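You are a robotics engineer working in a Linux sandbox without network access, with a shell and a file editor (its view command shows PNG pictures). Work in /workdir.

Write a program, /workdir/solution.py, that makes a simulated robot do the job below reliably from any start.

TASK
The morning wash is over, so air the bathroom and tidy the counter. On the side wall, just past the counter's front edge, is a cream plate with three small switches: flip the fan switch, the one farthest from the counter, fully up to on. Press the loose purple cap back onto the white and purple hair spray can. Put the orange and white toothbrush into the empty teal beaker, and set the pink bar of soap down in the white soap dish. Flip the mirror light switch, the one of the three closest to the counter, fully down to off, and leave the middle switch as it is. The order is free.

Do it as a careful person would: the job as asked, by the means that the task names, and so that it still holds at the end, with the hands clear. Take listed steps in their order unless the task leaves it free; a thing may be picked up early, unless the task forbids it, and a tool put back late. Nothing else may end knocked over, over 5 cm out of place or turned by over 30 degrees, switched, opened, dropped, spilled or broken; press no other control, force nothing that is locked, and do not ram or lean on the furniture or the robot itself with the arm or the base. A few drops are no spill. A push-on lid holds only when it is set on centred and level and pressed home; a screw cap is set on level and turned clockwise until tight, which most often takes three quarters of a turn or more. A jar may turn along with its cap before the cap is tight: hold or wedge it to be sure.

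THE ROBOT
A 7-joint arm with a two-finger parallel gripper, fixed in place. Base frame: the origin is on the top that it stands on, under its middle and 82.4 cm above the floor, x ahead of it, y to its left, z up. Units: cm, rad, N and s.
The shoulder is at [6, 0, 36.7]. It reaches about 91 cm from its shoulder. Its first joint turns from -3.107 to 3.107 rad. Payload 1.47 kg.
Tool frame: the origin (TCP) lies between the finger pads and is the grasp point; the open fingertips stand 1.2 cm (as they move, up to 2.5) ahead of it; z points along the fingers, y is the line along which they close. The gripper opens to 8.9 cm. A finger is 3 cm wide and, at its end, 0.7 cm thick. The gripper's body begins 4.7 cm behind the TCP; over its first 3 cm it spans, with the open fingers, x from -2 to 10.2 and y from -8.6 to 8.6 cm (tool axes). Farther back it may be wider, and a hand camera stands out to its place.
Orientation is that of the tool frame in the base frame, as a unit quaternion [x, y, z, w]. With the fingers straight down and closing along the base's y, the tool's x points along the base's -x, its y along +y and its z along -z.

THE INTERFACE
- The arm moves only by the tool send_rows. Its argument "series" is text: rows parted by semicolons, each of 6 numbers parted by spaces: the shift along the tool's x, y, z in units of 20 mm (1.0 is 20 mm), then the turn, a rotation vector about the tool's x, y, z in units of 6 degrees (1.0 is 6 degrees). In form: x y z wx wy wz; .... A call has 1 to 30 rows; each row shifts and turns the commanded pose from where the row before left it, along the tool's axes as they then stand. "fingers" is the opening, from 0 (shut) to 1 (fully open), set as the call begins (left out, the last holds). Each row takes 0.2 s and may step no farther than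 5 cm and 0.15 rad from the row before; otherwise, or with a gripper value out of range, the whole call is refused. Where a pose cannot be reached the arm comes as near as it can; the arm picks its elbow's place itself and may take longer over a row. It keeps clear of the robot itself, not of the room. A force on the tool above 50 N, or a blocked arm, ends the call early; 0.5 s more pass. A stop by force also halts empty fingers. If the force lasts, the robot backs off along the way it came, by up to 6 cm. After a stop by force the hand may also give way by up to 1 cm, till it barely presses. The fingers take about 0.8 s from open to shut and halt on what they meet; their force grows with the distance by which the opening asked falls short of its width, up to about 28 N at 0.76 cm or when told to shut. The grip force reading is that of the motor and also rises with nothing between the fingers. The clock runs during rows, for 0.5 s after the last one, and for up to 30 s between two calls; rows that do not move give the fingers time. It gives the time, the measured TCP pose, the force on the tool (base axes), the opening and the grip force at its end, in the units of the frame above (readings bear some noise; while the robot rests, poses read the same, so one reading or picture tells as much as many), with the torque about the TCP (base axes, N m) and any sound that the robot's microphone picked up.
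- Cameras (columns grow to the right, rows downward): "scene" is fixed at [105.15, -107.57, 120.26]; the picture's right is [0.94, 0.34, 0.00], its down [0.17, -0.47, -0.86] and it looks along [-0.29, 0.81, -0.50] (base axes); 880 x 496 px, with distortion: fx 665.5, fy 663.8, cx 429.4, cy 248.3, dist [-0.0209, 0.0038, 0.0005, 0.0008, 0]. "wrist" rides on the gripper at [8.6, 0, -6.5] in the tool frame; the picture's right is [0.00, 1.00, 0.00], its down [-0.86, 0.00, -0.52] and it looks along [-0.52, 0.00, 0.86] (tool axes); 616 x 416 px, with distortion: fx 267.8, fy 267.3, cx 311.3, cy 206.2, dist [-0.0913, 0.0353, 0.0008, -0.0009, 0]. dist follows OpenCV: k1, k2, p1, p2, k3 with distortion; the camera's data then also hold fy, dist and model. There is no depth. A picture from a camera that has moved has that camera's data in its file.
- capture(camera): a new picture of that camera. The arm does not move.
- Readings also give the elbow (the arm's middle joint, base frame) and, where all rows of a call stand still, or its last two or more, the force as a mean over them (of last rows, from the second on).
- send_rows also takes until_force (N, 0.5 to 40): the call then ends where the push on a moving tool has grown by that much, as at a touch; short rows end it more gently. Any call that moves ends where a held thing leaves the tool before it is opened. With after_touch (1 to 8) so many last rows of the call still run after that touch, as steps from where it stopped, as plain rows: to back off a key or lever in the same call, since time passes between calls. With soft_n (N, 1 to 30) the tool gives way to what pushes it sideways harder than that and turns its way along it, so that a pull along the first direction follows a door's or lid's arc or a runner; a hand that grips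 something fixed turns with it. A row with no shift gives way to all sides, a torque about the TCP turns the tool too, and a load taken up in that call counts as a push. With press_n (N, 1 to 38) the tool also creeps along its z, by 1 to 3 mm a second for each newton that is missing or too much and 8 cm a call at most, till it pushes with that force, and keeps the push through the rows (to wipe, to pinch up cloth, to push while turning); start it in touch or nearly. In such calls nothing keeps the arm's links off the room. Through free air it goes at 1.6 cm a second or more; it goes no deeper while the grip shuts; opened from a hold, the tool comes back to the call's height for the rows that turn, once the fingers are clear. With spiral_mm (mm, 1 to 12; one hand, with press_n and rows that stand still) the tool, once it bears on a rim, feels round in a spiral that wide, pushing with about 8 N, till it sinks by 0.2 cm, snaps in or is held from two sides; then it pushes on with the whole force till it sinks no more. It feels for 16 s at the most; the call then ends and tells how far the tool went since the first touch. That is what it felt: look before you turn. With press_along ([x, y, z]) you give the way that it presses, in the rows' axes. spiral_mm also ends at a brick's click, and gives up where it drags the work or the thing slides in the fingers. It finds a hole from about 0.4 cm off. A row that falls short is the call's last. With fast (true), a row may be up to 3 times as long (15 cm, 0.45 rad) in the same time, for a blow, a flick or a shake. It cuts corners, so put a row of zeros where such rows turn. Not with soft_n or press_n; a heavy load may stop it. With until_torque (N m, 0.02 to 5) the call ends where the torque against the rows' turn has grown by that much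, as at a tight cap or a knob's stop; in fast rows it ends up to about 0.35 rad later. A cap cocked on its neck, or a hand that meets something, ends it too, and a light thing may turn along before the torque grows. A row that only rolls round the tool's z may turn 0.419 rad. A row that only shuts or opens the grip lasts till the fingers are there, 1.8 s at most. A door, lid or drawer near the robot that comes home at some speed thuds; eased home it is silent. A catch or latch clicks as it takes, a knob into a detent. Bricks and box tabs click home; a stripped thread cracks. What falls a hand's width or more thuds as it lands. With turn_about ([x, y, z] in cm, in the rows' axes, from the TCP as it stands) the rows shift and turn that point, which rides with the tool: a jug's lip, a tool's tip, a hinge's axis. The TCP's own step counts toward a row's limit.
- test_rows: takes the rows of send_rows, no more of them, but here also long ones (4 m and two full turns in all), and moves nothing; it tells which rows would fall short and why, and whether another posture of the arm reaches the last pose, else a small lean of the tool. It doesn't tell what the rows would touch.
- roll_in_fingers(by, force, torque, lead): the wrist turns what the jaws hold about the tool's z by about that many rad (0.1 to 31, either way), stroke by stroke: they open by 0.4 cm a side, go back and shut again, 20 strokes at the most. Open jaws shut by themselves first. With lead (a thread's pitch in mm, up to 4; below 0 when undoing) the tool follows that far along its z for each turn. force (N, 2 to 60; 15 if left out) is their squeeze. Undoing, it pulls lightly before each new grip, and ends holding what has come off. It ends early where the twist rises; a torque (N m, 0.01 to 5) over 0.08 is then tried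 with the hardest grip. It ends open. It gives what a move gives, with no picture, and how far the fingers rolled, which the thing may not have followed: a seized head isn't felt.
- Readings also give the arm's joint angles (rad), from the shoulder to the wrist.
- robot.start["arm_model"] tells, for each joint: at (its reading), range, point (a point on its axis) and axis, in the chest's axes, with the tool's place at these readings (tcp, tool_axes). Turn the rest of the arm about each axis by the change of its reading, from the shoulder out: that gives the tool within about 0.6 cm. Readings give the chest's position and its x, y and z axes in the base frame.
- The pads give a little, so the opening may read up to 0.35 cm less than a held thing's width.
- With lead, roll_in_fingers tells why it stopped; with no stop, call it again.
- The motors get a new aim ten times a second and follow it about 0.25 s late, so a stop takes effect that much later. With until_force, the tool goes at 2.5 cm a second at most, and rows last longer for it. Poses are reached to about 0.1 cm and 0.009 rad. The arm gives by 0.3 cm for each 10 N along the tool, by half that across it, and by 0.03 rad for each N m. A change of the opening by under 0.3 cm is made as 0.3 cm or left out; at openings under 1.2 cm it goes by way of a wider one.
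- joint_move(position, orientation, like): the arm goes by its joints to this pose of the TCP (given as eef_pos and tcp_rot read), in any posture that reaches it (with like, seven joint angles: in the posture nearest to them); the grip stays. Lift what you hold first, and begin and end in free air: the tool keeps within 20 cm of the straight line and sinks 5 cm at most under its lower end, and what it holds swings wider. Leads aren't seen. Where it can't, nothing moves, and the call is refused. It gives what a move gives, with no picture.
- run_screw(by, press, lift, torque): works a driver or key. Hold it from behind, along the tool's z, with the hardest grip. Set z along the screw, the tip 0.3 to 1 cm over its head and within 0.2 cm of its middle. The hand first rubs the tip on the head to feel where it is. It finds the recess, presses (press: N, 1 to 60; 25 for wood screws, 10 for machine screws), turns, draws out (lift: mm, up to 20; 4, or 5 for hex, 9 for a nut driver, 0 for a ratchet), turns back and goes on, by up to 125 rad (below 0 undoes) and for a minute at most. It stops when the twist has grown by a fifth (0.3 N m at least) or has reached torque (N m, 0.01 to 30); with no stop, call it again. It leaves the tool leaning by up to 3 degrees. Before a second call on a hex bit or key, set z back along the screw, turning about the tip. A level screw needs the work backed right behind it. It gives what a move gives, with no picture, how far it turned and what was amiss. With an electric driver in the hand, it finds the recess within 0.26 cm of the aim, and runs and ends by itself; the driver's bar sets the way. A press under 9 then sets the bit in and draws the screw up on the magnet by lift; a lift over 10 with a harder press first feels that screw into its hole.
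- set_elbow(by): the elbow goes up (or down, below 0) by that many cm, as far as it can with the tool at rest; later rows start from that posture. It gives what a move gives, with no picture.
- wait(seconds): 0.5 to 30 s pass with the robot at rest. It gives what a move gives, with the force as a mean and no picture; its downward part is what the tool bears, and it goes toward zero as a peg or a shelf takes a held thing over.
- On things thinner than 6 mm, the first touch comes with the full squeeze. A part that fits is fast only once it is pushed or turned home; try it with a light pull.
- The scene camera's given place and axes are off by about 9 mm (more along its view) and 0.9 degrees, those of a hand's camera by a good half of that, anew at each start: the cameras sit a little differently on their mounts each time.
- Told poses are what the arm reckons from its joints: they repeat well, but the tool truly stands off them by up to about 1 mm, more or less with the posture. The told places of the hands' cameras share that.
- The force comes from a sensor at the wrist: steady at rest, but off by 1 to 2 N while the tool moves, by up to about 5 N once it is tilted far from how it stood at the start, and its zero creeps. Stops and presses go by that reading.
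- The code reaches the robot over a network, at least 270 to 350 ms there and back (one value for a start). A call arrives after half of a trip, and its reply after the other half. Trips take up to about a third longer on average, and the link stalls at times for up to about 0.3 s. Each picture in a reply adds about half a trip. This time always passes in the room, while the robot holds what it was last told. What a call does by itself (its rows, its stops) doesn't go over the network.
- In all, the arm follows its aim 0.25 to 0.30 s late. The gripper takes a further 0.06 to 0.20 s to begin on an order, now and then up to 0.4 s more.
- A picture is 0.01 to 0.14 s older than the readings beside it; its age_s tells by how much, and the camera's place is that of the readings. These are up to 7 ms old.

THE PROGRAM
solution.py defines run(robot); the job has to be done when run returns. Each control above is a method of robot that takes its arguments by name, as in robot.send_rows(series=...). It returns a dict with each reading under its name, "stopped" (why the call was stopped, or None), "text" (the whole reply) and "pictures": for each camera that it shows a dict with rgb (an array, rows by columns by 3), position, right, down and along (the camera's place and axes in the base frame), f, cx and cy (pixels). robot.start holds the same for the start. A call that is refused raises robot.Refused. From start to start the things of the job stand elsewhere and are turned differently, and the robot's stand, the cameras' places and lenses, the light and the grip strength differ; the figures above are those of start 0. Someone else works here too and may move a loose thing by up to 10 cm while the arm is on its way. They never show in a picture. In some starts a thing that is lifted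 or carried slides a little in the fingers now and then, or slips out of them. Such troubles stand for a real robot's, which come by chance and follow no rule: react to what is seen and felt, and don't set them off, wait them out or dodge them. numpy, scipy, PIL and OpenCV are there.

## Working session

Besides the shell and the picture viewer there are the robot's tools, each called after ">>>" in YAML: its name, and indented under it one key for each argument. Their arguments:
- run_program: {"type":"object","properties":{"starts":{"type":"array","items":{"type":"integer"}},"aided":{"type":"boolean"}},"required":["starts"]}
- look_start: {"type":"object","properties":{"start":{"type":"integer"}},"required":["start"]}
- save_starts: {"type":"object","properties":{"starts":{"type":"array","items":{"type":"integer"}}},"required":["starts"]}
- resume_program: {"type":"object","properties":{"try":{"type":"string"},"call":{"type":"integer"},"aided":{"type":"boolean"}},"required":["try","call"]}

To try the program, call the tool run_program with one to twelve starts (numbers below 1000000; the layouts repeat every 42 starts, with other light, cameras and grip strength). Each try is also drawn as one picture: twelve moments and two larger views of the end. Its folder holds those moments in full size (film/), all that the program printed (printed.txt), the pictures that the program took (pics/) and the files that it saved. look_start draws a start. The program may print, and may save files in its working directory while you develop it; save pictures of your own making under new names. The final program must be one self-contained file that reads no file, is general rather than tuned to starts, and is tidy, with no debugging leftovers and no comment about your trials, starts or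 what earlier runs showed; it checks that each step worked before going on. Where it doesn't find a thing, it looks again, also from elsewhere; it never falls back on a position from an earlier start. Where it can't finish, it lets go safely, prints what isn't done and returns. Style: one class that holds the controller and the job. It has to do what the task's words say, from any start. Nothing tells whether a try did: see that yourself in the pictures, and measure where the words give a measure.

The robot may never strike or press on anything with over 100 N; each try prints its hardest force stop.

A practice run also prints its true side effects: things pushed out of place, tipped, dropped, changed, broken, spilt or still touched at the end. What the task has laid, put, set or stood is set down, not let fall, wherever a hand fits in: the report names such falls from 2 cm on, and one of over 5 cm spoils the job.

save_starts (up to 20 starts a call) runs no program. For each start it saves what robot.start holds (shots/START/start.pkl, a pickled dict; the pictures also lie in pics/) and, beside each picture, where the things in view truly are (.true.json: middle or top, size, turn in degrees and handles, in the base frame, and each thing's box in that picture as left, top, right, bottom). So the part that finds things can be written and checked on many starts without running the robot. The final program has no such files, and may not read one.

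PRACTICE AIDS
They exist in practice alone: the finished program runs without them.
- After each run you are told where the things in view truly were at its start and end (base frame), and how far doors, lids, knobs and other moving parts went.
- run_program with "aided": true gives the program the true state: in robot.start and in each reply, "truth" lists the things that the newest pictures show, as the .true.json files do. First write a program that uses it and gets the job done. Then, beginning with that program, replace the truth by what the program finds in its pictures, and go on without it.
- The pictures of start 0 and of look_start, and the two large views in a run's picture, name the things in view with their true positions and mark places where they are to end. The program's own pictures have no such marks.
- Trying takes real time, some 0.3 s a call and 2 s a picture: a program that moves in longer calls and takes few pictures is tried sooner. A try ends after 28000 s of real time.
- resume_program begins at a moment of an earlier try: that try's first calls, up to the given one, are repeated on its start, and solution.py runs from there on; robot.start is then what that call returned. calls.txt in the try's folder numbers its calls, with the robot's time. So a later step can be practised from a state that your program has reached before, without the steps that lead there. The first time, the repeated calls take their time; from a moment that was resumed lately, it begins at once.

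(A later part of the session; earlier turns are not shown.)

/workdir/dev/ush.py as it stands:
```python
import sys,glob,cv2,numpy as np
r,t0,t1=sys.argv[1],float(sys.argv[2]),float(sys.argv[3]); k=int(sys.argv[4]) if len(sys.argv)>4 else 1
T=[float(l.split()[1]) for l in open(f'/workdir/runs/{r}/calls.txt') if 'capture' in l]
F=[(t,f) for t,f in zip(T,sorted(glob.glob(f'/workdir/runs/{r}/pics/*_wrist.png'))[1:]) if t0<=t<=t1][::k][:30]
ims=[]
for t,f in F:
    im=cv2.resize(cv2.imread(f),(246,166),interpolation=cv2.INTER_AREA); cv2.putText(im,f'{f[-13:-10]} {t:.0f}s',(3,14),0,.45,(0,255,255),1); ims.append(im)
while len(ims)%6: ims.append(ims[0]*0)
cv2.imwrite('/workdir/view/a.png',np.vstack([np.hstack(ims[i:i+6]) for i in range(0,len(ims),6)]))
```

>>> run_program:
  starts: [124,125,126,127,128,129,130,131,132]

```text
start 124: the program ran to its end; ended at 591 s after 328 calls; force stops 0; side effects: none; picture: runs/056_start124/film.png
truly, at the start (base frame, cm): fan switch middle [92.0, 40.2, 32.0], turned to -26.0 degrees (shut -26.0, open 26.0); hair spray can middle [67.0, 56.8, 7.7], turned 9.0 degrees; toothbrush middle [59.9, 43.6, 0.8], turned -145.0 degrees; tooth beaker middle [42.7, 57.3, 5.0], turned 71.0 degrees; bar of soap middle [13.9, 24.2, 1.5], turned -5.0 degrees; soap dish middle [40.5, 32.2, 1.2], turned 170.0 degrees; mirror light switch middle [85.5, 46.7, 33.2], turned to 26.0 degrees (shut -26.0, open 26.0)
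truly, at the end (base frame, cm): fan switch middle [92.0, 40.2, 33.2], turned to 26.0 degrees (shut -26.0, open 26.0); hair spray can middle [66.9, 56.4, 7.7], turned 9.0 degrees; toothbrush middle [41.2, 58.3, 9.0], turned 145.0 degrees; tooth beaker middle [42.7, 57.3, 5.0], turned 71.0 degrees; bar of soap middle [40.5, 32.1, 2.4], turned -10.0 degrees; soap dish middle [40.4, 32.2, 1.2], turned 170.0 degrees; mirror light switch middle [85.5, 46.7, 32.0], turned to -26.0 degrees (shut -26.0, open 26.0); hairbrush middle [24.0, 44.6, 2.0], turned 49.0 degrees; hair dryer plug middle [50.9, 79.2, 19.6], turned -45.0 degrees; hair dryer cord middle [31.5, 71.8, 1.8]; lid middle [66.9, 56.4, 14.4], turned 14.0 degrees; hair dryer middle [11.3, 56.0, 2.6], turned -9.0 degrees; hair dryer switch middle [10.1, 59.0, 2.3], slid to -0.0 (shut 0.0, open 3.0); dryer nozzle middle [10.4, 44.0, 2.8], turned -9.0 degrees; toothbrush head middle [17.9, 86.8, 20.4], turned 45.0 degrees; top right drawer middle [44.6, 55.8, -15.2], slid to 0.0 (shut 0.0, open 42.0)
truly, parts that move: fan switch turns from -26 (shut) to 26 (open) degrees: -26 at the start, -26 to 26 on the way, 26 at the end; mirror light switch turns from -26 (shut) to 26 (open) degrees: 26 at the start, -26 to 26 on the way, -26 at the end; hair dryer switch slides from 0 (shut) to 30 (open) mm: -0 at the start, -0 to -0 on the way, -0 at the end; ceiling light switch turns from -26 (shut) to 26 (open) degrees: 26 at the start, 26 to 26 on the way, 26 at the end; shampoo bottle flip lid turns from 0 (shut) to 150 (open) degrees: -0 at the start, -0 to -0 on the way, -0 at the end; right cupboard door turns from 0 (shut) to 105 (open) degrees: 0 at the start, 0 to 0 on the way, 0 at the end; top right drawer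 slides from 0 (shut) to 420 (open) mm: 0 at the start, 0 to 0 on the way, 0 at the end; middle right drawer slides from 0 (shut) to 420 (open) mm: 0 at the start, 0 to 0 on the way, 0 at the end
The job is done.

start 125: the program ran to its end; ended at 482 s after 267 calls; force stops 0; side effects: none; picture: runs/056_start125/film.png
truly, at the start (base frame, cm): fan switch middle [88.4, 36.6, 32.0], turned to -26.0 degrees (shut -26.0, open 26.0); hair spray can middle [55.0, 56.8, 7.7], turned -30.0 degrees; toothbrush middle [54.4, 42.8, 0.8], turned 64.0 degrees; tooth beaker middle [42.0, 45.0, 5.0], turned 115.0 degrees; bar of soap middle [20.4, 17.3, 1.5], turned 75.0 degrees; soap dish middle [35.4, 24.0, 1.2], turned 6.0 degrees; mirror light switch middle [81.9, 43.1, 33.2], turned to 26.0 degrees (shut -26.0, open 26.0)
truly, at the end (base frame, cm): fan switch middle [88.4, 36.6, 33.2], turned to 26.0 degrees (shut -26.0, open 26.0); hair spray can middle [55.0, 57.0, 7.7], turned -31.0 degrees; toothbrush middle [40.6, 46.2, 9.0], turned 140.0 degrees; tooth beaker middle [42.0, 45.0, 5.0], turned 115.0 degrees; bar of soap middle [35.3, 23.8, 2.4], turned -173.0 degrees; soap dish middle [35.4, 24.0, 1.2], turned 6.0 degrees; mirror light switch middle [81.9, 43.1, 32.0], turned to -26.0 degrees (shut -26.0, open 26.0); lid middle [55.0, 57.0, 14.4], turned 164.0 degrees; hairbrush middle [20.4, 41.1, 2.0], turned 49.0 degrees; hair dryer middle [7.8, 52.5, 2.6], turned -9.0 degrees; hair dryer cord middle [28.0, 68.3, 1.8]; hair dryer plug middle [47.4, 75.6, 19.6], turned -45.0 degrees; dryer nozzle middle [6.9, 40.4, 2.8], turned -9.0 degrees; hair dryer switch middle [6.5, 55.5, 2.3], slid to -0.0 (shut 0.0, open 3.0);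 top right drawer middle [41.0, 52.2, -15.2], slid to 0.0 (shut 0.0, open 42.0); refill cap middle [-6.0, 48.4, 18.9], turned 39.0 degrees
truly, parts that move: fan switch turns from -26 (shut) to 26 (open) degrees: -26 at the start, -26 to 26 on the way, 26 at the end; mirror light switch turns from -26 (shut) to 26 (open) degrees: 26 at the start, -26 to 26 on the way, -26 at the end; ceiling light switch turns from -26 (shut) to 26 (open) degrees: 26 at the start, 26 to 26 on the way, 26 at the end; hair dryer switch slides from 0 (shut) to 30 (open) mm: -0 at the start, -0 to -0 on the way, -0 at the end; right cupboard door turns from 0 (shut) to 105 (open) degrees: 0 at the start, 0 to 0 on the way, 0 at the end; top right drawer slides from 0 (shut) to 420 (open) mm: 0 at the start, 0 to 0 on the way, 0 at the end; middle right drawer slides from 0 (shut) to 420 (open) mm: 0 at the start, 0 to 0 on the way, 0 at the end
The job is done.

start 126: the program ran to its end; ended at 493 s after 271 calls; force stops 0; side effects: none; picture: runs/056_start126/film.png
truly, at the start (base frame, cm): fan switch middle [92.0, 40.2, 32.0], turned to -26.0 degrees (shut -26.0, open 26.0); hair spray can middle [55.7, 42.7, 7.7], turned -50.0 degrees; toothbrush middle [41.1, 31.0, 0.8], turned 63.0 degrees; tooth beaker middle [65.1, 61.3, 5.0], turned -33.0 degrees; bar of soap middle [20.3, 23.1, 1.5], turned 139.0 degrees; soap dish middle [32.5, 38.2, 1.2], turned 45.0 degrees; mirror light switch middle [85.5, 46.7, 33.2], turned to 26.0 degrees (shut -26.0, open 26.0)
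truly, at the end (base frame, cm): fan switch middle [92.0, 40.2, 33.2], turned to 25.8 degrees (shut -26.0, open 26.0); hair spray can middle [55.8, 42.8, 7.7], turned -49.0 degrees; toothbrush middle [67.3, 61.8, 9.5], turned 24.0 degrees; tooth beaker middle [65.1, 61.2, 5.0], turned -33.0 degrees; bar of soap middle [32.7, 38.4, 2.4], turned -135.0 degrees; soap dish middle [32.5, 38.2, 1.2], turned 45.0 degrees; mirror light switch middle [85.5, 46.7, 32.0], turned to -26.0 degrees (shut -26.0, open 26.0); lid middle [55.8, 42.8, 14.4], turned 26.0 degrees; hair dryer plug middle [50.9, 79.2, 19.6], turned -45.0 degrees; ceiling light switch middle [88.7, 43.4, 33.2], turned to 26.0 degrees (shut -26.0, open 26.0); hair dryer cord middle [31.5, 71.8, 1.8]; hairbrush middle [24.0, 44.6, 2.0], turned 49.0 degrees; top right drawer middle [44.6, 55.8, -15.2], slid to 0.0 (shut 0.0, open 42.0); toothbrush charger plug middle [36.8, 93.3, 19.6], turned -45.0 degrees
truly, parts that move: fan switch turns from -26 (shut) to 26 (open) degrees: -26 at the start, -26 to 25.8 on the way, 25.8 at the end; mirror light switch turns from -26 (shut) to 26 (open) degrees: 26 at the start, -26 to 26 on the way, -26 at the end; ceiling light switch turns from -26 (shut) to 26 (open) degrees: 26 at the start, 26 to 26 on the way, 26 at the end; hair dryer switch slides from 0 (shut) to 30 (open) mm: -0 at the start, -0 to -0 on the way, -0 at the end; top right drawer slides from 0 (shut) to 420 (open) mm: 0 at the start, 0 to 0 on the way, 0 at the end; middle right drawer slides from 0 (shut) to 420 (open) mm: 0 at the start, 0 to 0 on the way, 0 at the end; right cupboard door turns from 0 (shut) to 105 (open) degrees: 0 at the start, 0 to 0 on the way, 0 at the end
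The job is done.

start 127: the program ran to its end; ended at 546 s after 307 calls; force stops 0; side effects: none; picture: runs/056_start127/film.png
truly, at the start (base frame, cm): fan switch middle [93.4, -36.6, 32.0], turned to -26.0 degrees (shut -26.0, open 26.0); hair spray can middle [86.5, -6.4, 7.7], turned -20.0 degrees; toothbrush middle [64.5, -4.3, 0.8], turned -88.0 degrees; tooth beaker middle [70.9, 4.4, 5.0], turned 1.0 degrees; bar of soap middle [45.7, -1.9, 1.5], turned 77.0 degrees; soap dish middle [30.0, -2.7, 1.2], turned 23.0 degrees; mirror light switch middle [93.4, -27.4, 33.2], turned to 26.0 degrees (shut -26.0, open 26.0)
truly, at the end (base frame, cm): fan switch middle [93.4, -36.6, 33.2], turned to 26.0 degrees (shut -26.0, open 26.0); hair spray can middle [86.6, -6.6, 7.7], turned -20.0 degrees; toothbrush middle [72.7, 4.5, 9.0], turned 3.0 degrees; tooth beaker middle [70.9, 4.4, 5.0], turned 1.0 degrees; bar of soap middle [30.0, -2.8, 2.4], turned -156.0 degrees; soap dish middle [30.0, -2.7, 1.2], turned 23.0 degrees; mirror light switch middle [93.4, -27.4, 32.0], turned to -26.0 degrees (shut -26.0, open 26.0); lid middle [86.6, -6.6, 14.4], turned -100.0 degrees; hairbrush middle [48.5, 14.6, 2.0], turned 4.0 degrees; hair dryer plug middle [92.0, 20.0, 19.6], turned -90.0 degrees; hair dryer cord middle [73.0, 28.5, 1.8]; hair dryer middle [47.6, 31.6, 2.6], turned -54.0 degrees; top right drawer middle [70.9, 7.9, -15.2], slid to 0.0 (shut 0.0, open 42.0); dryer nozzle middle [38.5, 23.7, 2.8], turned -54.0 degrees; hair dryer switch middle [48.8, 34.6, 2.3], slid to -0.0 (shut 0.0, open 3.0)
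truly, parts that move: fan switch turns from -26 (shut) to 26 (open) degrees: -26 at the start, -26 to 26 on the way, 26 at the end; mirror light switch turns from -26 (shut) to 26 (open) degrees: 26 at the start, -26 to 26 on the way, -26 at the end; hair dryer switch slides from 0 (shut) to 30 (open) mm: -0 at the start, -0 to -0 on the way, -0 at the end; ceiling light switch turns from -26 (shut) to 26 (open) degrees: 26 at the start, 26 to 26 on the way, 26 at the end; top right drawer slides from 0 (shut) to 420 (open) mm: 0 at the start, 0 to 0 on the way, 0 at the end; right cupboard door turns from 0 (shut) to 105 (open) degrees: 0 at the start, 0 to 0 on the way, 0 at the end; middle right drawer slides from 0 (shut) to 420 (open) mm: 0 at the start, 0 to 0 on the way, 0 at the end
The job is done.

start 128: the program ran to its end; ended at 574 s after 306 calls; force stops 0; side effects: none; picture: runs/056_start128/film.png
truly, at the start (base frame, cm): fan switch middle [93.4, -36.6, 32.0], turned to -26.0 degrees (shut -26.0, open 26.0); hair spray can middle [86.1, -4.0, 7.7], turned 35.0 degrees; toothbrush middle [72.1, -10.9, 0.8], turned 26.0 degrees; tooth beaker middle [56.5, -9.8, 5.0], turned -147.0 degrees; bar of soap middle [29.2, -0.1, 1.5], turned -131.0 degrees; soap dish middle [45.0, -3.6, 1.2], turned 87.0 degrees; mirror light switch middle [93.4, -27.4, 33.2], turned to 26.0 degrees (shut -26.0, open 26.0)
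truly, at the end (base frame, cm): fan switch middle [93.4, -36.6, 33.2], turned to 26.0 degrees (shut -26.0, open 26.0); hair spray can middle [86.0, -3.9, 7.7], turned 34.0 degrees; toothbrush middle [56.1, -8.0, 9.0], turned 101.0 degrees; tooth beaker middle [56.5, -9.8, 5.0], turned -147.0 degrees; bar of soap middle [44.9, -3.7, 2.5], turned -93.0 degrees; soap dish middle [45.0, -3.6, 1.2], turned 87.0 degrees; mirror light switch middle [93.4, -27.4, 32.0], turned to -26.0 degrees (shut -26.0, open 26.0); hairbrush middle [48.5, 14.6, 2.0], turned 4.0 degrees; lid middle [86.0, -3.9, 14.4], turned -21.0 degrees; dryer nozzle middle [38.5, 23.7, 2.8], turned -54.0 degrees; hair dryer middle [47.6, 31.6, 2.6], turned -54.0 degrees
truly, parts that move: fan switch turns from -26 (shut) to 26 (open) degrees: -26 at the start, -26 to 26 on the way, 26 at the end; mirror light switch turns from -26 (shut) to 26 (open) degrees: 26 at the start, -26 to 26 on the way, -26 at the end; hair dryer switch slides from 0 (shut) to 30 (open) mm: -0 at the start, -0 to -0 on the way, -0 at the end; ceiling light switch turns from -26 (shut) to 26 (open) degrees: 26 at the start, 26 to 26 on the way, 26 at the end; top right drawer slides from 0 (shut) to 420 (open) mm: 0 at the start, 0 to 0 on the way, 0 at the end; right cupboard door turns from 0 (shut) to 105 (open) degrees: 0 at the start, 0 to 0 on the way, 0 at the end; middle right drawer slides from 0 (shut) to 420 (open) mm: 0 at the start, 0 to 0 on the way, 0 at the end
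The job is done.

start 129: the program ran to its end; ended at 482 s after 274 calls; force stops 0; side effects: none; picture: runs/056_start129/film.png
truly, at the start (base frame, cm): fan switch middle [88.4, 36.6, 32.0], turned to -26.0 degrees (shut -26.0, open 26.0); hair spray can middle [59.0, 55.4, 7.7], turned -173.0 degrees; toothbrush middle [50.4, 39.9, 0.8], turned 137.0 degrees; tooth beaker middle [38.9, 50.2, 5.0], turned 45.0 degrees; bar of soap middle [19.6, 21.0, 1.5], turned -55.0 degrees; soap dish middle [29.0, 34.6, 1.2], turned 45.0 degrees; mirror light switch middle [81.9, 43.1, 33.2], turned to 26.0 degrees (shut -26.0, open 26.0)
truly, at the end (base frame, cm): fan switch middle [88.4, 36.6, 33.2], turned to 26.0 degrees (shut -26.0, open 26.0); hair spray can middle [59.2, 55.3, 7.7], turned -173.0 degrees; toothbrush middle [37.5, 51.3, 9.0], turned 141.0 degrees; tooth beaker middle [38.9, 50.2, 5.0], turned 45.0 degrees; bar of soap middle [29.1, 34.7, 2.4], turned 45.0 degrees; soap dish middle [29.0, 34.6, 1.2], turned 45.0 degrees; mirror light switch middle [81.9, 43.1, 32.0], turned to -26.0 degrees (shut -26.0, open 26.0); hairbrush middle [20.4, 41.1, 2.0], turned 49.0 degrees; lid middle [59.2, 55.3, 14.4], turned -15.0 degrees; hair dryer middle [7.8, 52.5, 2.6], turned -9.0 degrees; hair dryer cord middle [28.0, 68.3, 1.8]; hair dryer plug middle [47.4, 75.6, 19.6], turned -45.0 degrees; dryer nozzle middle [6.9, 40.4, 2.8], turned -9.0 degrees; hair dryer switch middle [6.5, 55.5, 2.3], slid to -0.0 (shut 0.0, open 3.0); top right drawer middle [41.0, 52.2, -15.2], slid to 0.0 (shut 0.0, open 42.0); soap refill bottle middle [-6.0, 48.4, 9.8], turned 39.0 degrees
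truly, parts that move: fan switch turns from -26 (shut) to 26 (open) degrees: -26 at the start, -26 to 26 on the way, 26 at the end; mirror light switch turns from -26 (shut) to 26 (open) degrees: 26 at the start, -26 to 26 on the way, -26 at the end; ceiling light switch turns from -26 (shut) to 26 (open) degrees: 26 at the start, 26 to 26 on the way, 26 at the end; hair dryer switch slides from 0 (shut) to 30 (open) mm: -0 at the start, -0 to -0 on the way, -0 at the end; top right drawer slides from 0 (shut) to 420 (open) mm: 0 at the start, 0 to 0 on the way, 0 at the end; right cupboard door turns from 0 (shut) to 105 (open) degrees: 0 at the start, 0 to 0 on the way, 0 at the end; middle right drawer slides from 0 (shut) to 420 (open) mm: 0 at the start, 0 to 0 on the way, 0 at the end
The job is done.

start 130: the program ran to its end; ended at 495 s after 267 calls; force stops 0; side effects: none; picture: runs/056_start130/film.png
truly, at the start (base frame, cm): fan switch middle [88.4, -36.6, 32.0], turned to -26.0 degrees (shut -26.0, open 26.0); hair spray can middle [82.3, 3.8, 7.7], turned 59.0 degrees; toothbrush middle [50.4, -7.1, 0.8], turned 165.0 degrees; tooth beaker middle [70.8, -7.5, 5.0], turned 128.0 degrees; bar of soap middle [22.7, 7.4, 1.5], turned 86.0 degrees; soap dish middle [34.7, -5.4, 1.2], turned 85.0 degrees; mirror light switch middle [88.4, -27.4, 33.2], turned to 26.0 degrees (shut -26.0, open 26.0)
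truly, at the end (base frame, cm): fan switch middle [88.4, -36.6, 33.2], turned to 26.0 degrees (shut -26.0, open 26.0); hair spray can middle [82.2, 3.5, 7.7], turned 59.0 degrees; toothbrush middle [71.4, -5.7, 9.0], turned 83.0 degrees; tooth beaker middle [70.8, -7.5, 5.0], turned 127.0 degrees; bar of soap middle [34.6, -5.7, 2.4], turned -96.0 degrees; soap dish middle [34.7, -5.4, 1.2], turned 85.0 degrees; mirror light switch middle [88.4, -27.4, 32.0], turned to -25.9 degrees (shut -26.0, open 26.0); lid middle [82.2, 3.5, 14.4], turned 20.0 degrees; ceiling light switch middle [88.4, -32.0, 33.2], turned to 26.0 degrees (shut -26.0, open 26.0); hairbrush middle [43.5, 14.6, 2.0], turned 4.0 degrees; hair dryer cord middle [68.0, 28.5, 1.8]; top right drawer middle [65.9, 7.9, -15.2], slid to 0.0 (shut 0.0, open 42.0); hair dryer middle [42.6, 31.6, 2.6], turned -54.0 degrees
truly, parts that move: fan switch turns from -26 (shut) to 26 (open) degrees: -26 at the start, -26 to 26 on the way, 26 at the end; mirror light switch turns from -26 (shut) to 26 (open) degrees: 26 at the start, -25.9 to 26 on the way, -25.9 at the end; hair dryer switch slides from 0 (shut) to 30 (open) mm: -0 at the start, -0 to -0 on the way, -0 at the end; ceiling light switch turns from -26 (shut) to 26 (open) degrees: 26 at the start, 26 to 26 on the way, 26 at the end; top right drawer slides from 0 (shut) to 420 (open) mm: 0 at the start, 0 to 0 on the way, 0 at the end; right cupboard door turns from 0 (shut) to 105 (open) degrees: 0 at the start, 0 to 0 on the way, 0 at the end; middle right drawer slides from 0 (shut) to 420 (open) mm: 0 at the start, 0 to 0 on the way, 0 at the end
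The job is done.

start 131: the program ran to its end; ended at 451 s after 251 calls; force stops 0; side effects: none; picture: runs/056_start131/film.png
truly, at the start (base frame, cm): fan switch middle [88.4, 29.6, 32.0], turned to -26.0 degrees (shut -26.0, open 26.0); hair spray can middle [55.9, 40.2, 7.7], turned 28.0 degrees; toothbrush middle [46.4, 26.4, 0.8], turned -174.0 degrees; tooth beaker middle [40.1, 45.0, 5.0], turned -166.0 degrees; bar of soap middle [24.3, 4.1, 1.5], turned -39.0 degrees; soap dish middle [29.0, 27.6, 1.2], turned 45.0 degrees; mirror light switch middle [81.9, 36.1, 33.2], turned to 26.0 degrees (shut -26.0, open 26.0)
truly, at the end (base frame, cm): fan switch middle [88.4, 29.6, 33.2], turned to 26.0 degrees (shut -26.0, open 26.0); hair spray can middle [55.5, 39.9, 7.7], turned 29.0 degrees; toothbrush middle [39.5, 46.7, 9.0], turned 117.0 degrees; tooth beaker middle [40.1, 45.0, 5.0], turned -166.0 degrees; bar of soap middle [28.9, 27.8, 2.4], turned 45.0 degrees; soap dish middle [29.0, 27.6, 1.2], turned 45.0 degrees; mirror light switch middle [81.9, 36.1, 32.0], turned to -26.0 degrees (shut -26.0, open 26.0); lid middle [55.5, 39.9, 14.4], turned 16.0 degrees; hairbrush middle [20.4, 34.0, 2.0], turned 49.0 degrees; hair dryer plug middle [47.4, 68.6, 19.6], turned -45.0 degrees; hair dryer cord middle [27.9, 61.2, 1.8]; hair dryer middle [7.8, 45.4, 2.6], turned -9.0 degrees; dryer nozzle middle [6.9, 33.4, 2.8], turned -9.0 degrees; hair dryer switch middle [6.5, 48.4, 2.3], slid to -0.0 (shut 0.0, open 3.0); top right drawer middle [41.0, 45.2, -15.2], slid to 0.0 (shut 0.0, open 42.0); toothbrush head middle [14.4, 76.2, 20.4], turned 45.0 degrees
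truly, parts that move: fan switch turns from -26 (shut) to 26 (open) degrees: -26 at the start, -26 to 26 on the way, 26 at the end; mirror light switch turns from -26 (shut) to 26 (open) degrees: 26 at the start, -26 to 26 on the way, -26 at the end; hair dryer switch slides from 0 (shut) to 30 (open) mm: -0 at the start, -0 to -0 on the way, -0 at the end; ceiling light switch turns from -26 (shut) to 26 (open) degrees: 26 at the start, 26 to 26 on the way, 26 at the end; right cupboard door turns from 0 (shut) to 105 (open) degrees: 0 at the start, 0 to 0 on the way, 0 at the end; top right drawer slides from 0 (shut) to 420 (open) mm: 0 at the start, 0 to 0 on the way, 0 at the end; middle right drawer slides from 0 (shut) to 420 (open) mm: 0 at the start, 0 to 0 on the way, 0 at the end
The job is done.

start 132: the program ran to its end; ended at 827 s after 507 calls; force stops 0; side effects: none; picture: runs/056_start132/film.png
truly, at the start (base frame, cm): fan switch middle [81.3, 29.6, 32.0], turned to -26.0 degrees (shut -26.0, open 26.0); hair spray can middle [42.4, 60.5, 7.7], turned 134.0 degrees; toothbrush middle [29.2, 24.5, 0.8], turned -139.0 degrees; tooth beaker middle [41.4, 36.6, 5.0], turned -156.0 degrees; bar of soap middle [45.5, 26.3, 1.5], turned 40.0 degrees; soap dish middle [21.9, 27.6, 1.2], turned 45.0 degrees; mirror light switch middle [74.8, 36.1, 33.2], turned to 26.0 degrees (shut -26.0, open 26.0)
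truly, at the end (base frame, cm): fan switch middle [81.3, 29.6, 33.2], turned to 26.0 degrees (shut -26.0, open 26.0); hair spray can middle [42.5, 60.6, 7.7], turned 134.0 degrees; toothbrush middle [41.7, 34.8, 9.0], turned -78.0 degrees; tooth beaker middle [41.4, 36.6, 5.0], turned -156.0 degrees; bar of soap middle [22.1, 27.6, 2.4], turned -134.0 degrees; soap dish middle [21.9, 27.6, 1.2], turned 45.0 degrees; mirror light switch middle [74.8, 36.1, 32.0], turned to -26.0 degrees (shut -26.0, open 26.0); lid middle [42.5, 60.6, 14.4], turned 102.0 degrees; hair dryer plug middle [40.3, 68.6, 19.6], turned -45.0 degrees; ceiling light switch middle [78.1, 32.8, 33.2], turned to 26.0 degrees (shut -26.0, open 26.0); hair dryer cord middle [20.9, 61.2, 1.8]; hairbrush middle [13.4, 34.0, 2.0], turned 49.0 degrees; top right drawer middle [34.0, 45.2, -15.2], slid to 0.0 (shut 0.0, open 42.0)
truly, parts that move: fan switch turns from -26 (shut) to 26 (open) degrees: -26 at the start, -26 to 26 on the way, 26 at the end; mirror light switch turns from -26 (shut) to 26 (open) degrees: 26 at the start, -26 to 26 on the way, -26 at the end; ceiling light switch turns from -26 (shut) to 26 (open) degrees: 26 at the start, 26 to 26 on the way, 26 at the end; top right drawer slides from 0 (shut) to 420 (open) mm: 0 at the start, 0 to 0 on the way, 0 at the end; toothbrush button slides from 0 (shut) to 2 (open) mm: -0 at the start, -0 to -0 on the way, -0 at the end; hair dryer switch slides from 0 (shut) to 30 (open) mm: -0 at the start, -0 to -0 on the way, -0 at the end; middle right drawer slides from 0 (shut) to 420 (open) mm: 0 at the start, 0 to 0 on the way, 0 at the end; shampoo bottle flip lid turns from 0 (shut) to 150 (open) degrees: -0 at the start, -0 to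 -0 on the way, -0 at the end
Not done: the soap is not in its dish: the soap is not to be seen.
```

```bash
cd /workdir; grep -c capture runs/056_start132/calls.txt; python3 dev/ush.py 056_start132 150 520
```

```text
98
```

View /workdir/view/a.png

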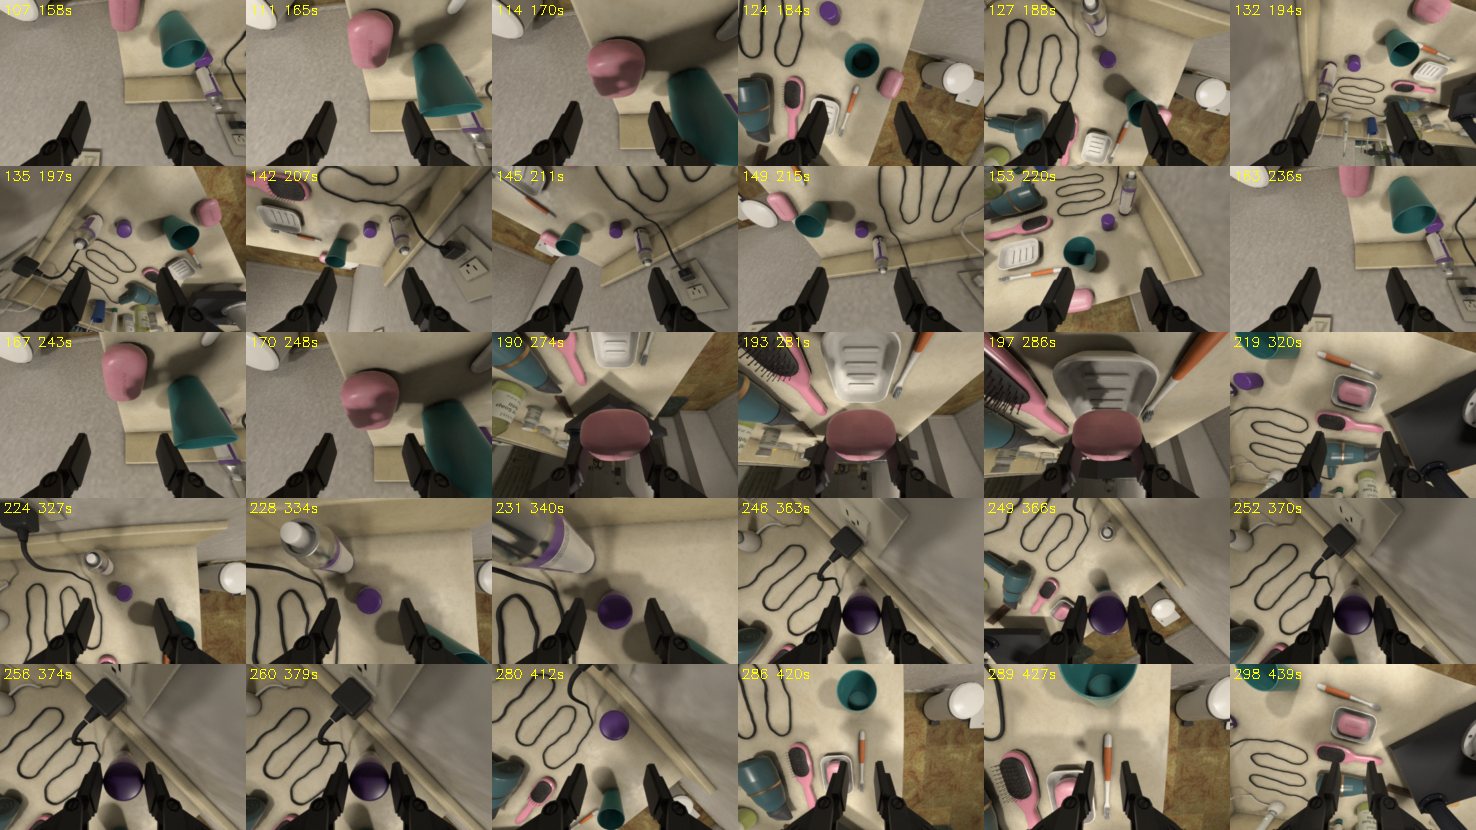

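```bash
cd /workdir && python3 dev/ush.py 056_start132 425 830 2; cat dev/rec.py | head -60; cat mk.sh
```

```text
class Recorder:
    def __init__(s,robot): s.r=robot; s.start=robot.start; s.Refused=robot.Refused; s.f=open('trace.txt','w'); s.n=0; s.t=0
    def __getattr__(s,name):
        def call(**k):
            import sys
            who='<'.join(f.f_code.co_name for f in [sys._getframe(i) for i in (1,2,3)])
            o={a:b for a,b in k.items() if a in('fingers','until_force','press_n','soft_n')}
            if 'like' in k: o=np.array(k['like'])
            try: r=getattr(s.r,name)(**k)
            except s.Refused as e: s.f.write('- %.0f REFUSED %s %s %s %s\n'%(s.t,name,o,np.array(k.get('position',0)),e)); s.f.flush(); raise
            s.n+=1; s.t=r.get('clock',s.t)
            if 'eef_pos' in r: s.f.write('%d %.0f %s %s %s p%s q%s F%s g%.2f %s\n'%(s.n,r['clock'],who,name[:4],o if len(o) else '',np.array(r['eef_pos']),np.array(r['joint angles']),np.array(r['ft_force']),r['opening'],(r['stopped'] or '')[:70]+str(r.get('sound') or '')))
            else: s.f.write('%d %s %s %s\n'%(s.n,who,name,r['text'][:200].replace('\n',' ') if name=='test_rows' else ''))
            s.f.flush(); return r
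        return call
#!/bin/bash
cd /workdir; cat src/a_base.py src/b_see.py src/c_arm.py src/c2_look.py src/d_plan.py src/e_job.py dev/rec.py dev/watch.py "$@" > solution.py; python3 -m py_compile solution.py
```

View /workdir/view/a.png

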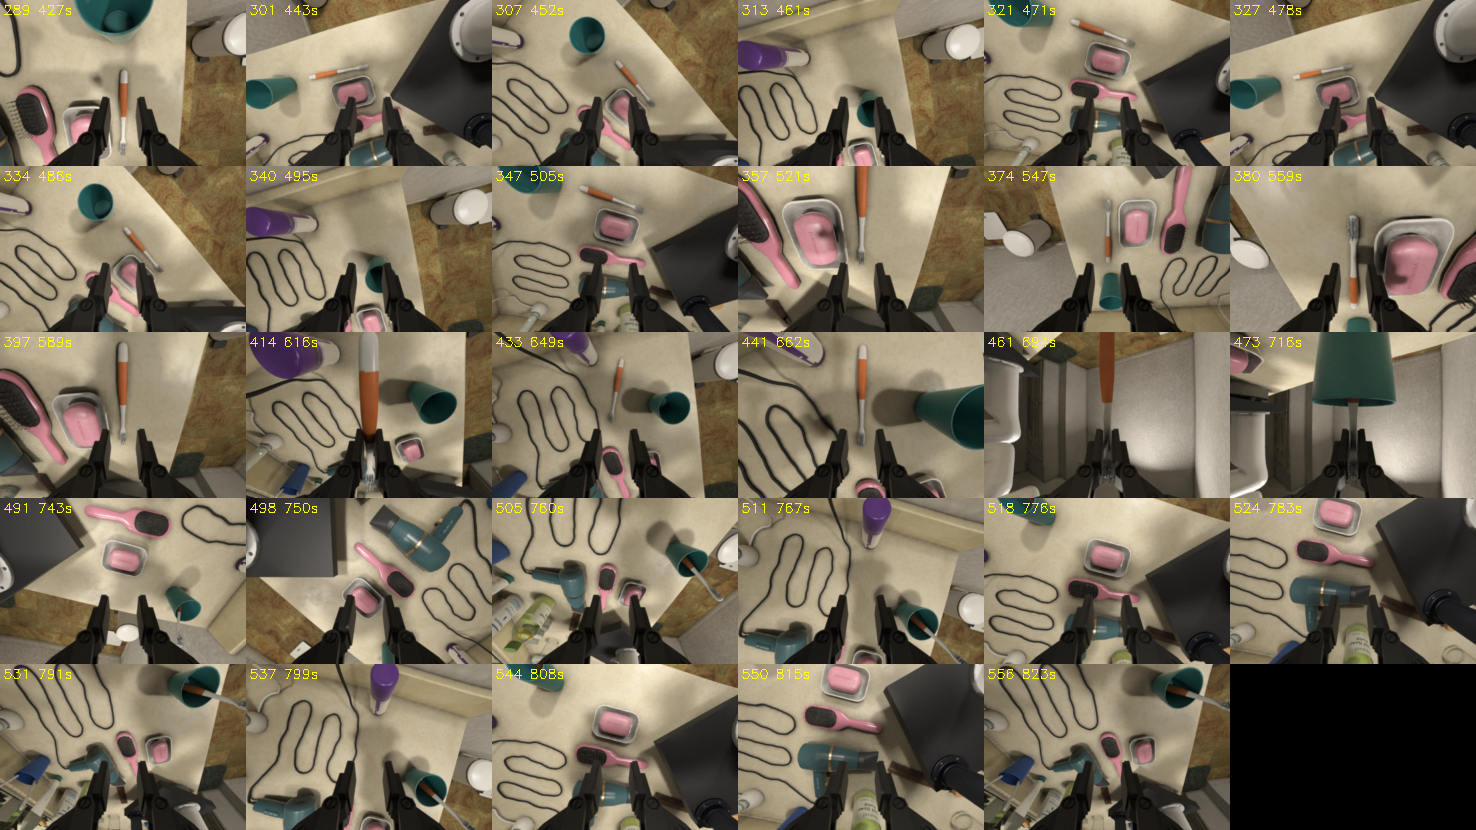

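```bash
cd /workdir && ./mk.sh && cat dev/watch.py | head -60
```

```text
import pickle
np.set_printoptions(precision=2,suppress=True,linewidth=170)
NAMES={'hair spray can':'can','tooth beaker':'beaker','toothbrush':'brush','bar of soap':'soap','soap dish':'dish','lid':'cap'}
class Dev(BathroomJob):
    log=[]; said=[]; T={}; f=open('notes.txt','w')
    def note(s,*a):
        t=' '.join(['%.0f'%s.reading['clock']]+[str(np.round(v,2)) if not isinstance(v,str) else v for v in a])
        s.f.write(t+'\n'); s.f.flush()
        if a[0] in('SETBACK','again') and len(s.said)<3: s.said.append(t); print(t)
        return a[-1]
    def take_truth(s,tr):
        for t in tr:
            k=NAMES.get(t['name'])
            if k=='cap' and abs(t['size'][0]-4.8)>.11: continue
            old=s.T.get(t['name']); s.T[t['name']]=t
            if k and k==s.held:
                e=compose(s.tool,s.grip); c=e[0]+e[1][:,2]*SIZE[k][2]/2; d=s.tool[1].T@(np.array(t['centre'])-c); dt=t['tilt']-np.degrees(np.arccos(np.clip(e[1][2,2],-1,1)))
                s.note('T held',k,d,dt)
            elif k and old and np.linalg.norm(np.subtract(t['centre'],old['centre']))>.6: s.note('T MOVED',k,np.subtract(t['centre'],old['centre']),'tilt',t['tilt'],'tcp',s.tool[0]-old['centre'])
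    def errors(s):
        e={k:np.linalg.norm((s.things[k][0]-s.T[n]['centre'])[:2]) for n,k in NAMES.items() if k in s.things and n in s.T}
        s.note('T err',' '.join('%s %.2f'%i for i in e.items()))
    def capture(s,with_load=False):
        import sys
        r=s.robot.capture(camera='wrist'); s.take_truth(r.get('truth',()))
        who={'survey':'start','check_beaker':'check_beaker','views_from':'lever' if sys._getframe(2).f_code.co_name=='lever_state' else 'survey'}.get(sys._getframe(1).f_code.co_name,sys._getframe(3).f_code.co_name)
        s.log.append(dict(name=who,pic=r['pictures']['wrist'],tool=s.tool,gap=s.gap,held=s.held,grip=s.grip,truth=r.get('truth',()),q=s.reading['joint angles'],t=s.reading['clock'],all=dict(s.T),things=dict(s.things),room=s.room,mount=s.mount_error))
        s.note('pic',len(s.log)-1,who)
        return s.view_of(r['pictures']['wrist'],with_load)
    def survey(s):
        s.take_truth(s.robot.start.get('truth',())); BathroomJob.survey(s); s.errors(); s.room_error()
    def room_error(s):
        f=s.T.get('fan switch')
        if f: Y=unit(f['axis']); o=(np.array(f['pivot'])+4.6*Y)*FLAT; s.note('T room',(s.room[0]-o)@s.room[1]+(s.switch_height-32.6)*UP,np.degrees(s.room[1][:,0]@Y))
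    def lever_state(s,l): r=BathroomJob.lever_state(s,l); s.room_error(); return r
    def look(s): v=BathroomJob.look(s); s.errors(); return v
def run(robot):
    j=Dev(Recorder(robot))
    try: j.run()
    finally: pickle.dump(j.log,open('log.pkl','wb'))
```

>>> run_program:
  starts: [132]
  aided: true

```text
start 132: the program ran to its end; ended at 1037 s after 635 calls; force stops 0; side effects: none; picture: runs/057_start132/film.png
truly, at the start (base frame, cm): fan switch middle [81.3, 29.6, 32.0], turned to -26.0 degrees (shut -26.0, open 26.0); hair spray can middle [42.4, 60.5, 7.7], turned 134.0 degrees; toothbrush middle [29.2, 24.5, 0.8], turned -139.0 degrees; tooth beaker middle [41.4, 36.6, 5.0], turned -156.0 degrees; bar of soap middle [45.5, 26.3, 1.5], turned 40.0 degrees; soap dish middle [21.9, 27.6, 1.2], turned 45.0 degrees; mirror light switch middle [74.8, 36.1, 33.2], turned to 26.0 degrees (shut -26.0, open 26.0)
truly, at the end (base frame, cm): fan switch middle [81.3, 29.6, 33.2], turned to 26.0 degrees (shut -26.0, open 26.0); hair spray can middle [42.4, 60.2, 7.7], turned 134.0 degrees; toothbrush middle [41.8, 34.8, 9.0], turned -78.0 degrees; tooth beaker middle [41.4, 36.6, 5.0], turned -156.0 degrees; bar of soap middle [22.0, 27.6, 2.4], turned 44.0 degrees; soap dish middle [22.0, 27.6, 1.2], turned 45.0 degrees; mirror light switch middle [74.8, 36.1, 32.0], turned to -26.0 degrees (shut -26.0, open 26.0); hairbrush middle [13.4, 34.0, 2.0], turned 49.0 degrees; hair dryer middle [0.7, 45.4, 2.6], turned -9.0 degrees; dryer nozzle middle [-0.2, 33.4, 2.8], turned -9.0 degrees; refill cap middle [-13.1, 41.4, 18.9], turned 39.0 degrees; hair dryer switch middle [-0.6, 48.4, 2.3], slid to -0.0 (shut 0.0,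 open 3.0); lid middle [42.4, 60.2, 14.4], turned 99.0 degrees; hair dryer cord middle [20.9, 61.2, 1.8]; soap refill bottle middle [-13.1, 41.4, 9.8], turned 39.0 degrees; comb middle [-13.1, 23.0, 0.2], turned 38.0 degrees
truly, parts that move: fan switch turns from -26 (shut) to 26 (open) degrees: -26 at the start, -26 to 26 on the way, 26 at the end; mirror light switch turns from -26 (shut) to 26 (open) degrees: 26 at the start, -26 to 26 on the way, -26 at the end; ceiling light switch turns from -26 (shut) to 26 (open) degrees: 26 at the start, 26 to 26 on the way, 26 at the end; top right drawer slides from 0 (shut) to 420 (open) mm: 0 at the start, 0 to 0 on the way, 0 at the end; toothbrush button slides from 0 (shut) to 2 (open) mm: -0 at the start, -0 to -0 on the way, -0 at the end; hair dryer switch slides from 0 (shut) to 30 (open) mm: -0 at the start, -0 to -0 on the way, -0 at the end; middle right drawer slides from 0 (shut) to 420 (open) mm: 0 at the start, 0 to 0 on the way, 0 at the end; shampoo bottle flip lid turns from 0 (shut) to 150 (open) degrees: -0 at the start, -0 to -0 on the way, -0 at the end
164 SETBACK the beaker is no longer where it was
286 SETBACK the brush is no longer where it was
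446 again the can is no longer where it was
Not done: the soap is not in its dish: the soap is not to be seen.
```

```bash
cd /workdir && cp old/solution_054.py solution.py; cp src/*.py /tmp/ ; awk '$1<=345' runs/057_start132/notes.txt | grep -v "T held" | cut -c1-150 | awk 'NR<=75'
```

```text
0 pic 0 start
8 pic 1 survey
14 pic 2 survey
23 pic 3 survey
29 pic 4 survey
29 room 36.26 0.99 1.08
29 room 36.26 0.99 1.08
29 room 36.26 0.99 1.08
36 pic 5 survey
43 pic 6 survey
48 pic 7 survey
48 room 39.51 1.01 1.08
48 search beaker 0.0 1.06 5.13
48 search cap 12.3 0.28 3.83
48 search can 0.0 0.73 3.97
48 search dish 0.0 1.01 4.07
48 search cap 12.3 0.28 3.83
48 search cap 0.0 0.85 3.01
48 in dish 0.0 4.0 [0.  0.  0.9]
48 search soap 0.0 1.02 5.43
48 orange 0.0
48 search brush 0.0 1.04 5.6
48 T err can 0.36 beaker 0.11 brush 0.05 soap 0.14 dish 0.14 cap 0.06
48 T room [ 0.17 -0.06  0.1 ] -0.0
67 pic 8 lever
67 lever 1.08 1.0 0.54 0.08 [-0.03  0.03  0.04]
67 T room [ 0.14 -0.03  0.14] -0.0
108 pic 9 lever
108 lever 1.08 0.94 0.06 0.59 [-0.08 -0.03  0.04]
108 T room [ 0.06 -0.06  0.18] -0.0
112 pic 10 lever
112 lever 1.12 0.98 -0.02 0.44 [0. 0. 0.]
112 T room [ 0.06 -0.06  0.18] -0.0
142 pic 11 lever
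142 lever 1.11 0.98 0.51 -0.07 [0. 0. 0.]
142 T room [ 0.06 -0.06  0.18] -0.0
142 plan soap put_home soap 0.97
152 pic 12 check_plan
152 look beaker 0.89 1.0 [0.05 0.1  0.  ]
152 look dish 0.0 0.0 [0. 0. 0.]
152 look cap 0.86 0.56 [0.05 0.   0.  ]
152 look soap 0.99 0.55 [0.05 0.1  0.  ]
152 look brush 0.0 0.0 [0. 0. 0.]
152 T err can 0.36 beaker 0.23 brush 0.05 soap 0.14 dish 0.14 cap 0.06
159 pic 13 check_plan
159 look beaker 0.89 0.92 [ 0.  -0.1  0. ]
159 look dish 0.0 0.0 [0. 0. 0.]
159 look cap 0.0 0.0 [0. 0. 0.]
159 look soap 0.99 1.0 [0.05 0.05 0.  ]
159 look brush 0.0 0.0 [0. 0. 0.]
159 T err can 0.36 beaker 0.14 brush 0.05 soap 0.19 dish 0.14 cap 0.06
164 T MOVED soap [0.5 5.4 0. ] tilt 0 tcp [ 0.08 -0.02  5.52]
164 pic 14 check_plan
164 look beaker 0.51 0.45 [-0.1   0.25  0.  ]
164 look dish 0.0 0.0 [0. 0. 0.]
164 look cap 0.14 1.0 [ 1.1  -2.15  0.  ]
164 look soap 0.15 1.0 [-1.6  2.5  0. ]
164 look brush 0.0 0.0 [0. 0. 0.]
164 T err can 0.36 brush 0.05 dish 0.14
164 SETBACK the beaker is no longer where it was
178 pic 15 find
178 look can 0.93 0.26 [-0.05  0.1   0.  ]
178 look dish 0.99 1.0 [0.1 0.1 0. ]
178 look brush 0.98 1.0 [ 0.   -0.05  0.  ]
178 T err can 0.36 brush 0.02 dish 0.27
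178 search beaker 0.0 1.11 1.0
182 pic 16 find
182 look can 1.08 0.67 [ 0.  -0.3  0. ]
182 look beaker 0.79 0.54 [ 0.05 -0.1   0.  ]
182 T err can 0.36 beaker 0.10 brush 0.02 dish 0.27
182 search cap 12.3 0.29 1.0
182 search cap 0.0 1.15 1.0
187 pic 17 find
190 pic 18 find
199 pic 19 find
```

```bash
cd /workdir && grep -n "SETBACK\|again\|MOVED\|plan " runs/057_start132/notes.txt | cut -c1-130; grep -n "dish" runs/057_start132/notes.txt | grep -v "T err" | awk -F: '{split($2,a," "); if (a[1]>380 && a[1]<640) print $2}' | cut -c1-80 | head -40
```

```text
37:142 plan soap put_home soap 0.97
52:164 T MOVED soap [0.5 5.4 0. ] tilt 0 tcp [ 0.08 -0.02  5.52]
60:164 SETBACK the beaker is no longer where it was
94:215 plan soap push soap 3.75
116:267 T MOVED soap [7. 4. 0.] tilt 0 tcp [ 1.53  1.61 22.48]
125:267 plan soap put_home soap 0.1
146:286 SETBACK the brush is no longer where it was
147:294 plan soap put_home soap 0.11
196:400 T MOVED soap [-0.1  0.  -4. ] tilt 0 tcp [-0.89  0.51 18.94]
204:400 plan cap put_home cap 0.37
234:446 again the can is no longer where it was
248:460 again the can is no longer where it was
267:517 T MOVED cap [-0.1 -0.3 -4.6] tilt 0 tcp [ 0.04 -5.81  4.97]
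274:517 plan brush lay_down brush 4.89
286:532 SETBACK the dish is no longer where it was
363:611 plan brush put_home brush 1.19
378:637 SETBACK the hand met something on its way
379:644 plan brush put_home brush 5.07
392:671 SETBACK the hand met something on its way
393:678 plan brush lay_down brush 1.65
409:705 SETBACK the hand met something on its way
410:713 plan brush lay_down brush 2.44
438:788 T MOVED brush [ 0.1 -0.1 -9. ] tilt 0 tcp [ 0.12 -5.92 14.16]
446:788 plan brush put_home brush 0.54
464:824 again the brush slipped out of the fingers
465:824 SETBACK the brush slipped out of the fingers
466:833 T MOVED brush [ 0.1 -1.1  0. ] tilt 0 tcp [  0.78 -10.64  23.19]
472:833 plan brush put_home brush 0.54
504:923 T MOVED brush [ 0.3 -1.  -0.8] tilt 61 tcp [-2.72 -6.   14.19]
511:923 SETBACK the soap is not to be seen
545:963 SETBACK the soap is not to be seen
579:1000 SETBACK the soap is not to be seen
400 look dish 0.92 0.73 [ 0.05 -0.05  0.  ]
400 in dish 0.79 1.0 [0.07 0.21 0.9 ]
414 look dish 0.0 0.0 [0. 0. 0.]
419 look dish 0.0 0.0 [0. 0. 0.]
524 look dish 0.95 0.56 [0.1  0.15 0.  ]
532 look dish 0.44 0.39 [ 1.65 -0.5   0.  ]
532 SETBACK the dish is no longer where it was
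544 search dish 0.0 0.66 1.0
548 search dish 0.0 0.68 0.78
552 search dish 0.0 0.64 0.83
556 search dish 0.0 0 0
560 search dish 0.0 0.68 1.0
565 search dish 0.0 0 0
569 search dish 0.0 0 0
575 search dish 0.0 0.68 1.0
```

```bash
cd /workdir && sed -n '140,146p;226,252p' runs/057_start132/notes.txt | cut -c1-120 | grep -v " 0.0 0.0 "; grep -n " pic " runs/057_start132/notes.txt | awk '{split($1,a,":"); if (a[2]==286||a[2]==446||a[2]==460||a[2]==532||a[2]==544) print}'
```

```text
286 look brush 0.7 0.94 [-0.25 -0.2   0.  ]
286 look beaker 1.16 0.18 [ 0.15 -0.05  0.  ]
286 look cap 0.85 0.17 [-0.3  0.1  0. ]
286 look soap 1.01 1.0 [0.05 0.05 0.  ]
286 T err can 0.36 beaker 0.08 brush 0.95 soap 0.10 dish 0.26 cap 0.24
286 SETBACK the brush is no longer where it was
443 pic 41 check_plan
443 look can 0.75 0.15 [ 0.05 -0.1   0.  ]
443 T err can 0.15 beaker 0.08 brush 0.09 soap 0.17 dish 0.06
446 T held cap [-0.13 -0.05 -0.05] -0.31
446 pic 42 check_plan
446 look can 0.35 0.58 [2.15 2.4  0.  ]
446 look beaker 1.07 0.04 [0.15 0.1  0.  ]
446 T err beaker 0.08 brush 0.09 soap 0.17 dish 0.06
446 again the can is no longer where it was
453 T held cap [-0.03 -0.   -0.01] 0.32
453 pic 43 find
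453 T err beaker 0.08 brush 0.09 soap 0.17 dish 0.06
453 search can 0.0 1.07 1.0
457 T held cap [-0.12 -0.07 -0.09] -0.11
457 pic 44 check_plan
457 look can 0.8 0.16 [ 0.2 -0.1  0. ]
457 T err can 0.10 beaker 0.08 brush 0.09 soap 0.17 dish 0.06
460 T held cap [-0.1   0.02 -0.02] -0.11
460 pic 45 check_plan
460 look beaker 1.08 0.04 [0.15 0.05 0.  ]
460 look can 0.3 0.56 [2.15 2.45 0.  ]
460 T err beaker 0.08 brush 0.09 soap 0.17 dish 0.06
460 again the can is no longer where it was
467 T held cap [-0.13 -0.07 -0.06] -0.35
467 pic 46 find
467 T err beaker 0.08 brush 0.09 soap 0.17 dish 0.06
467 search can 0.0 1.07 1.0
139:286 pic 30 check_plan
230:446 pic 42 check_plan
244:460 pic 45 check_plan
280:532 pic 52 check_plan
287:544 pic 53 find
```

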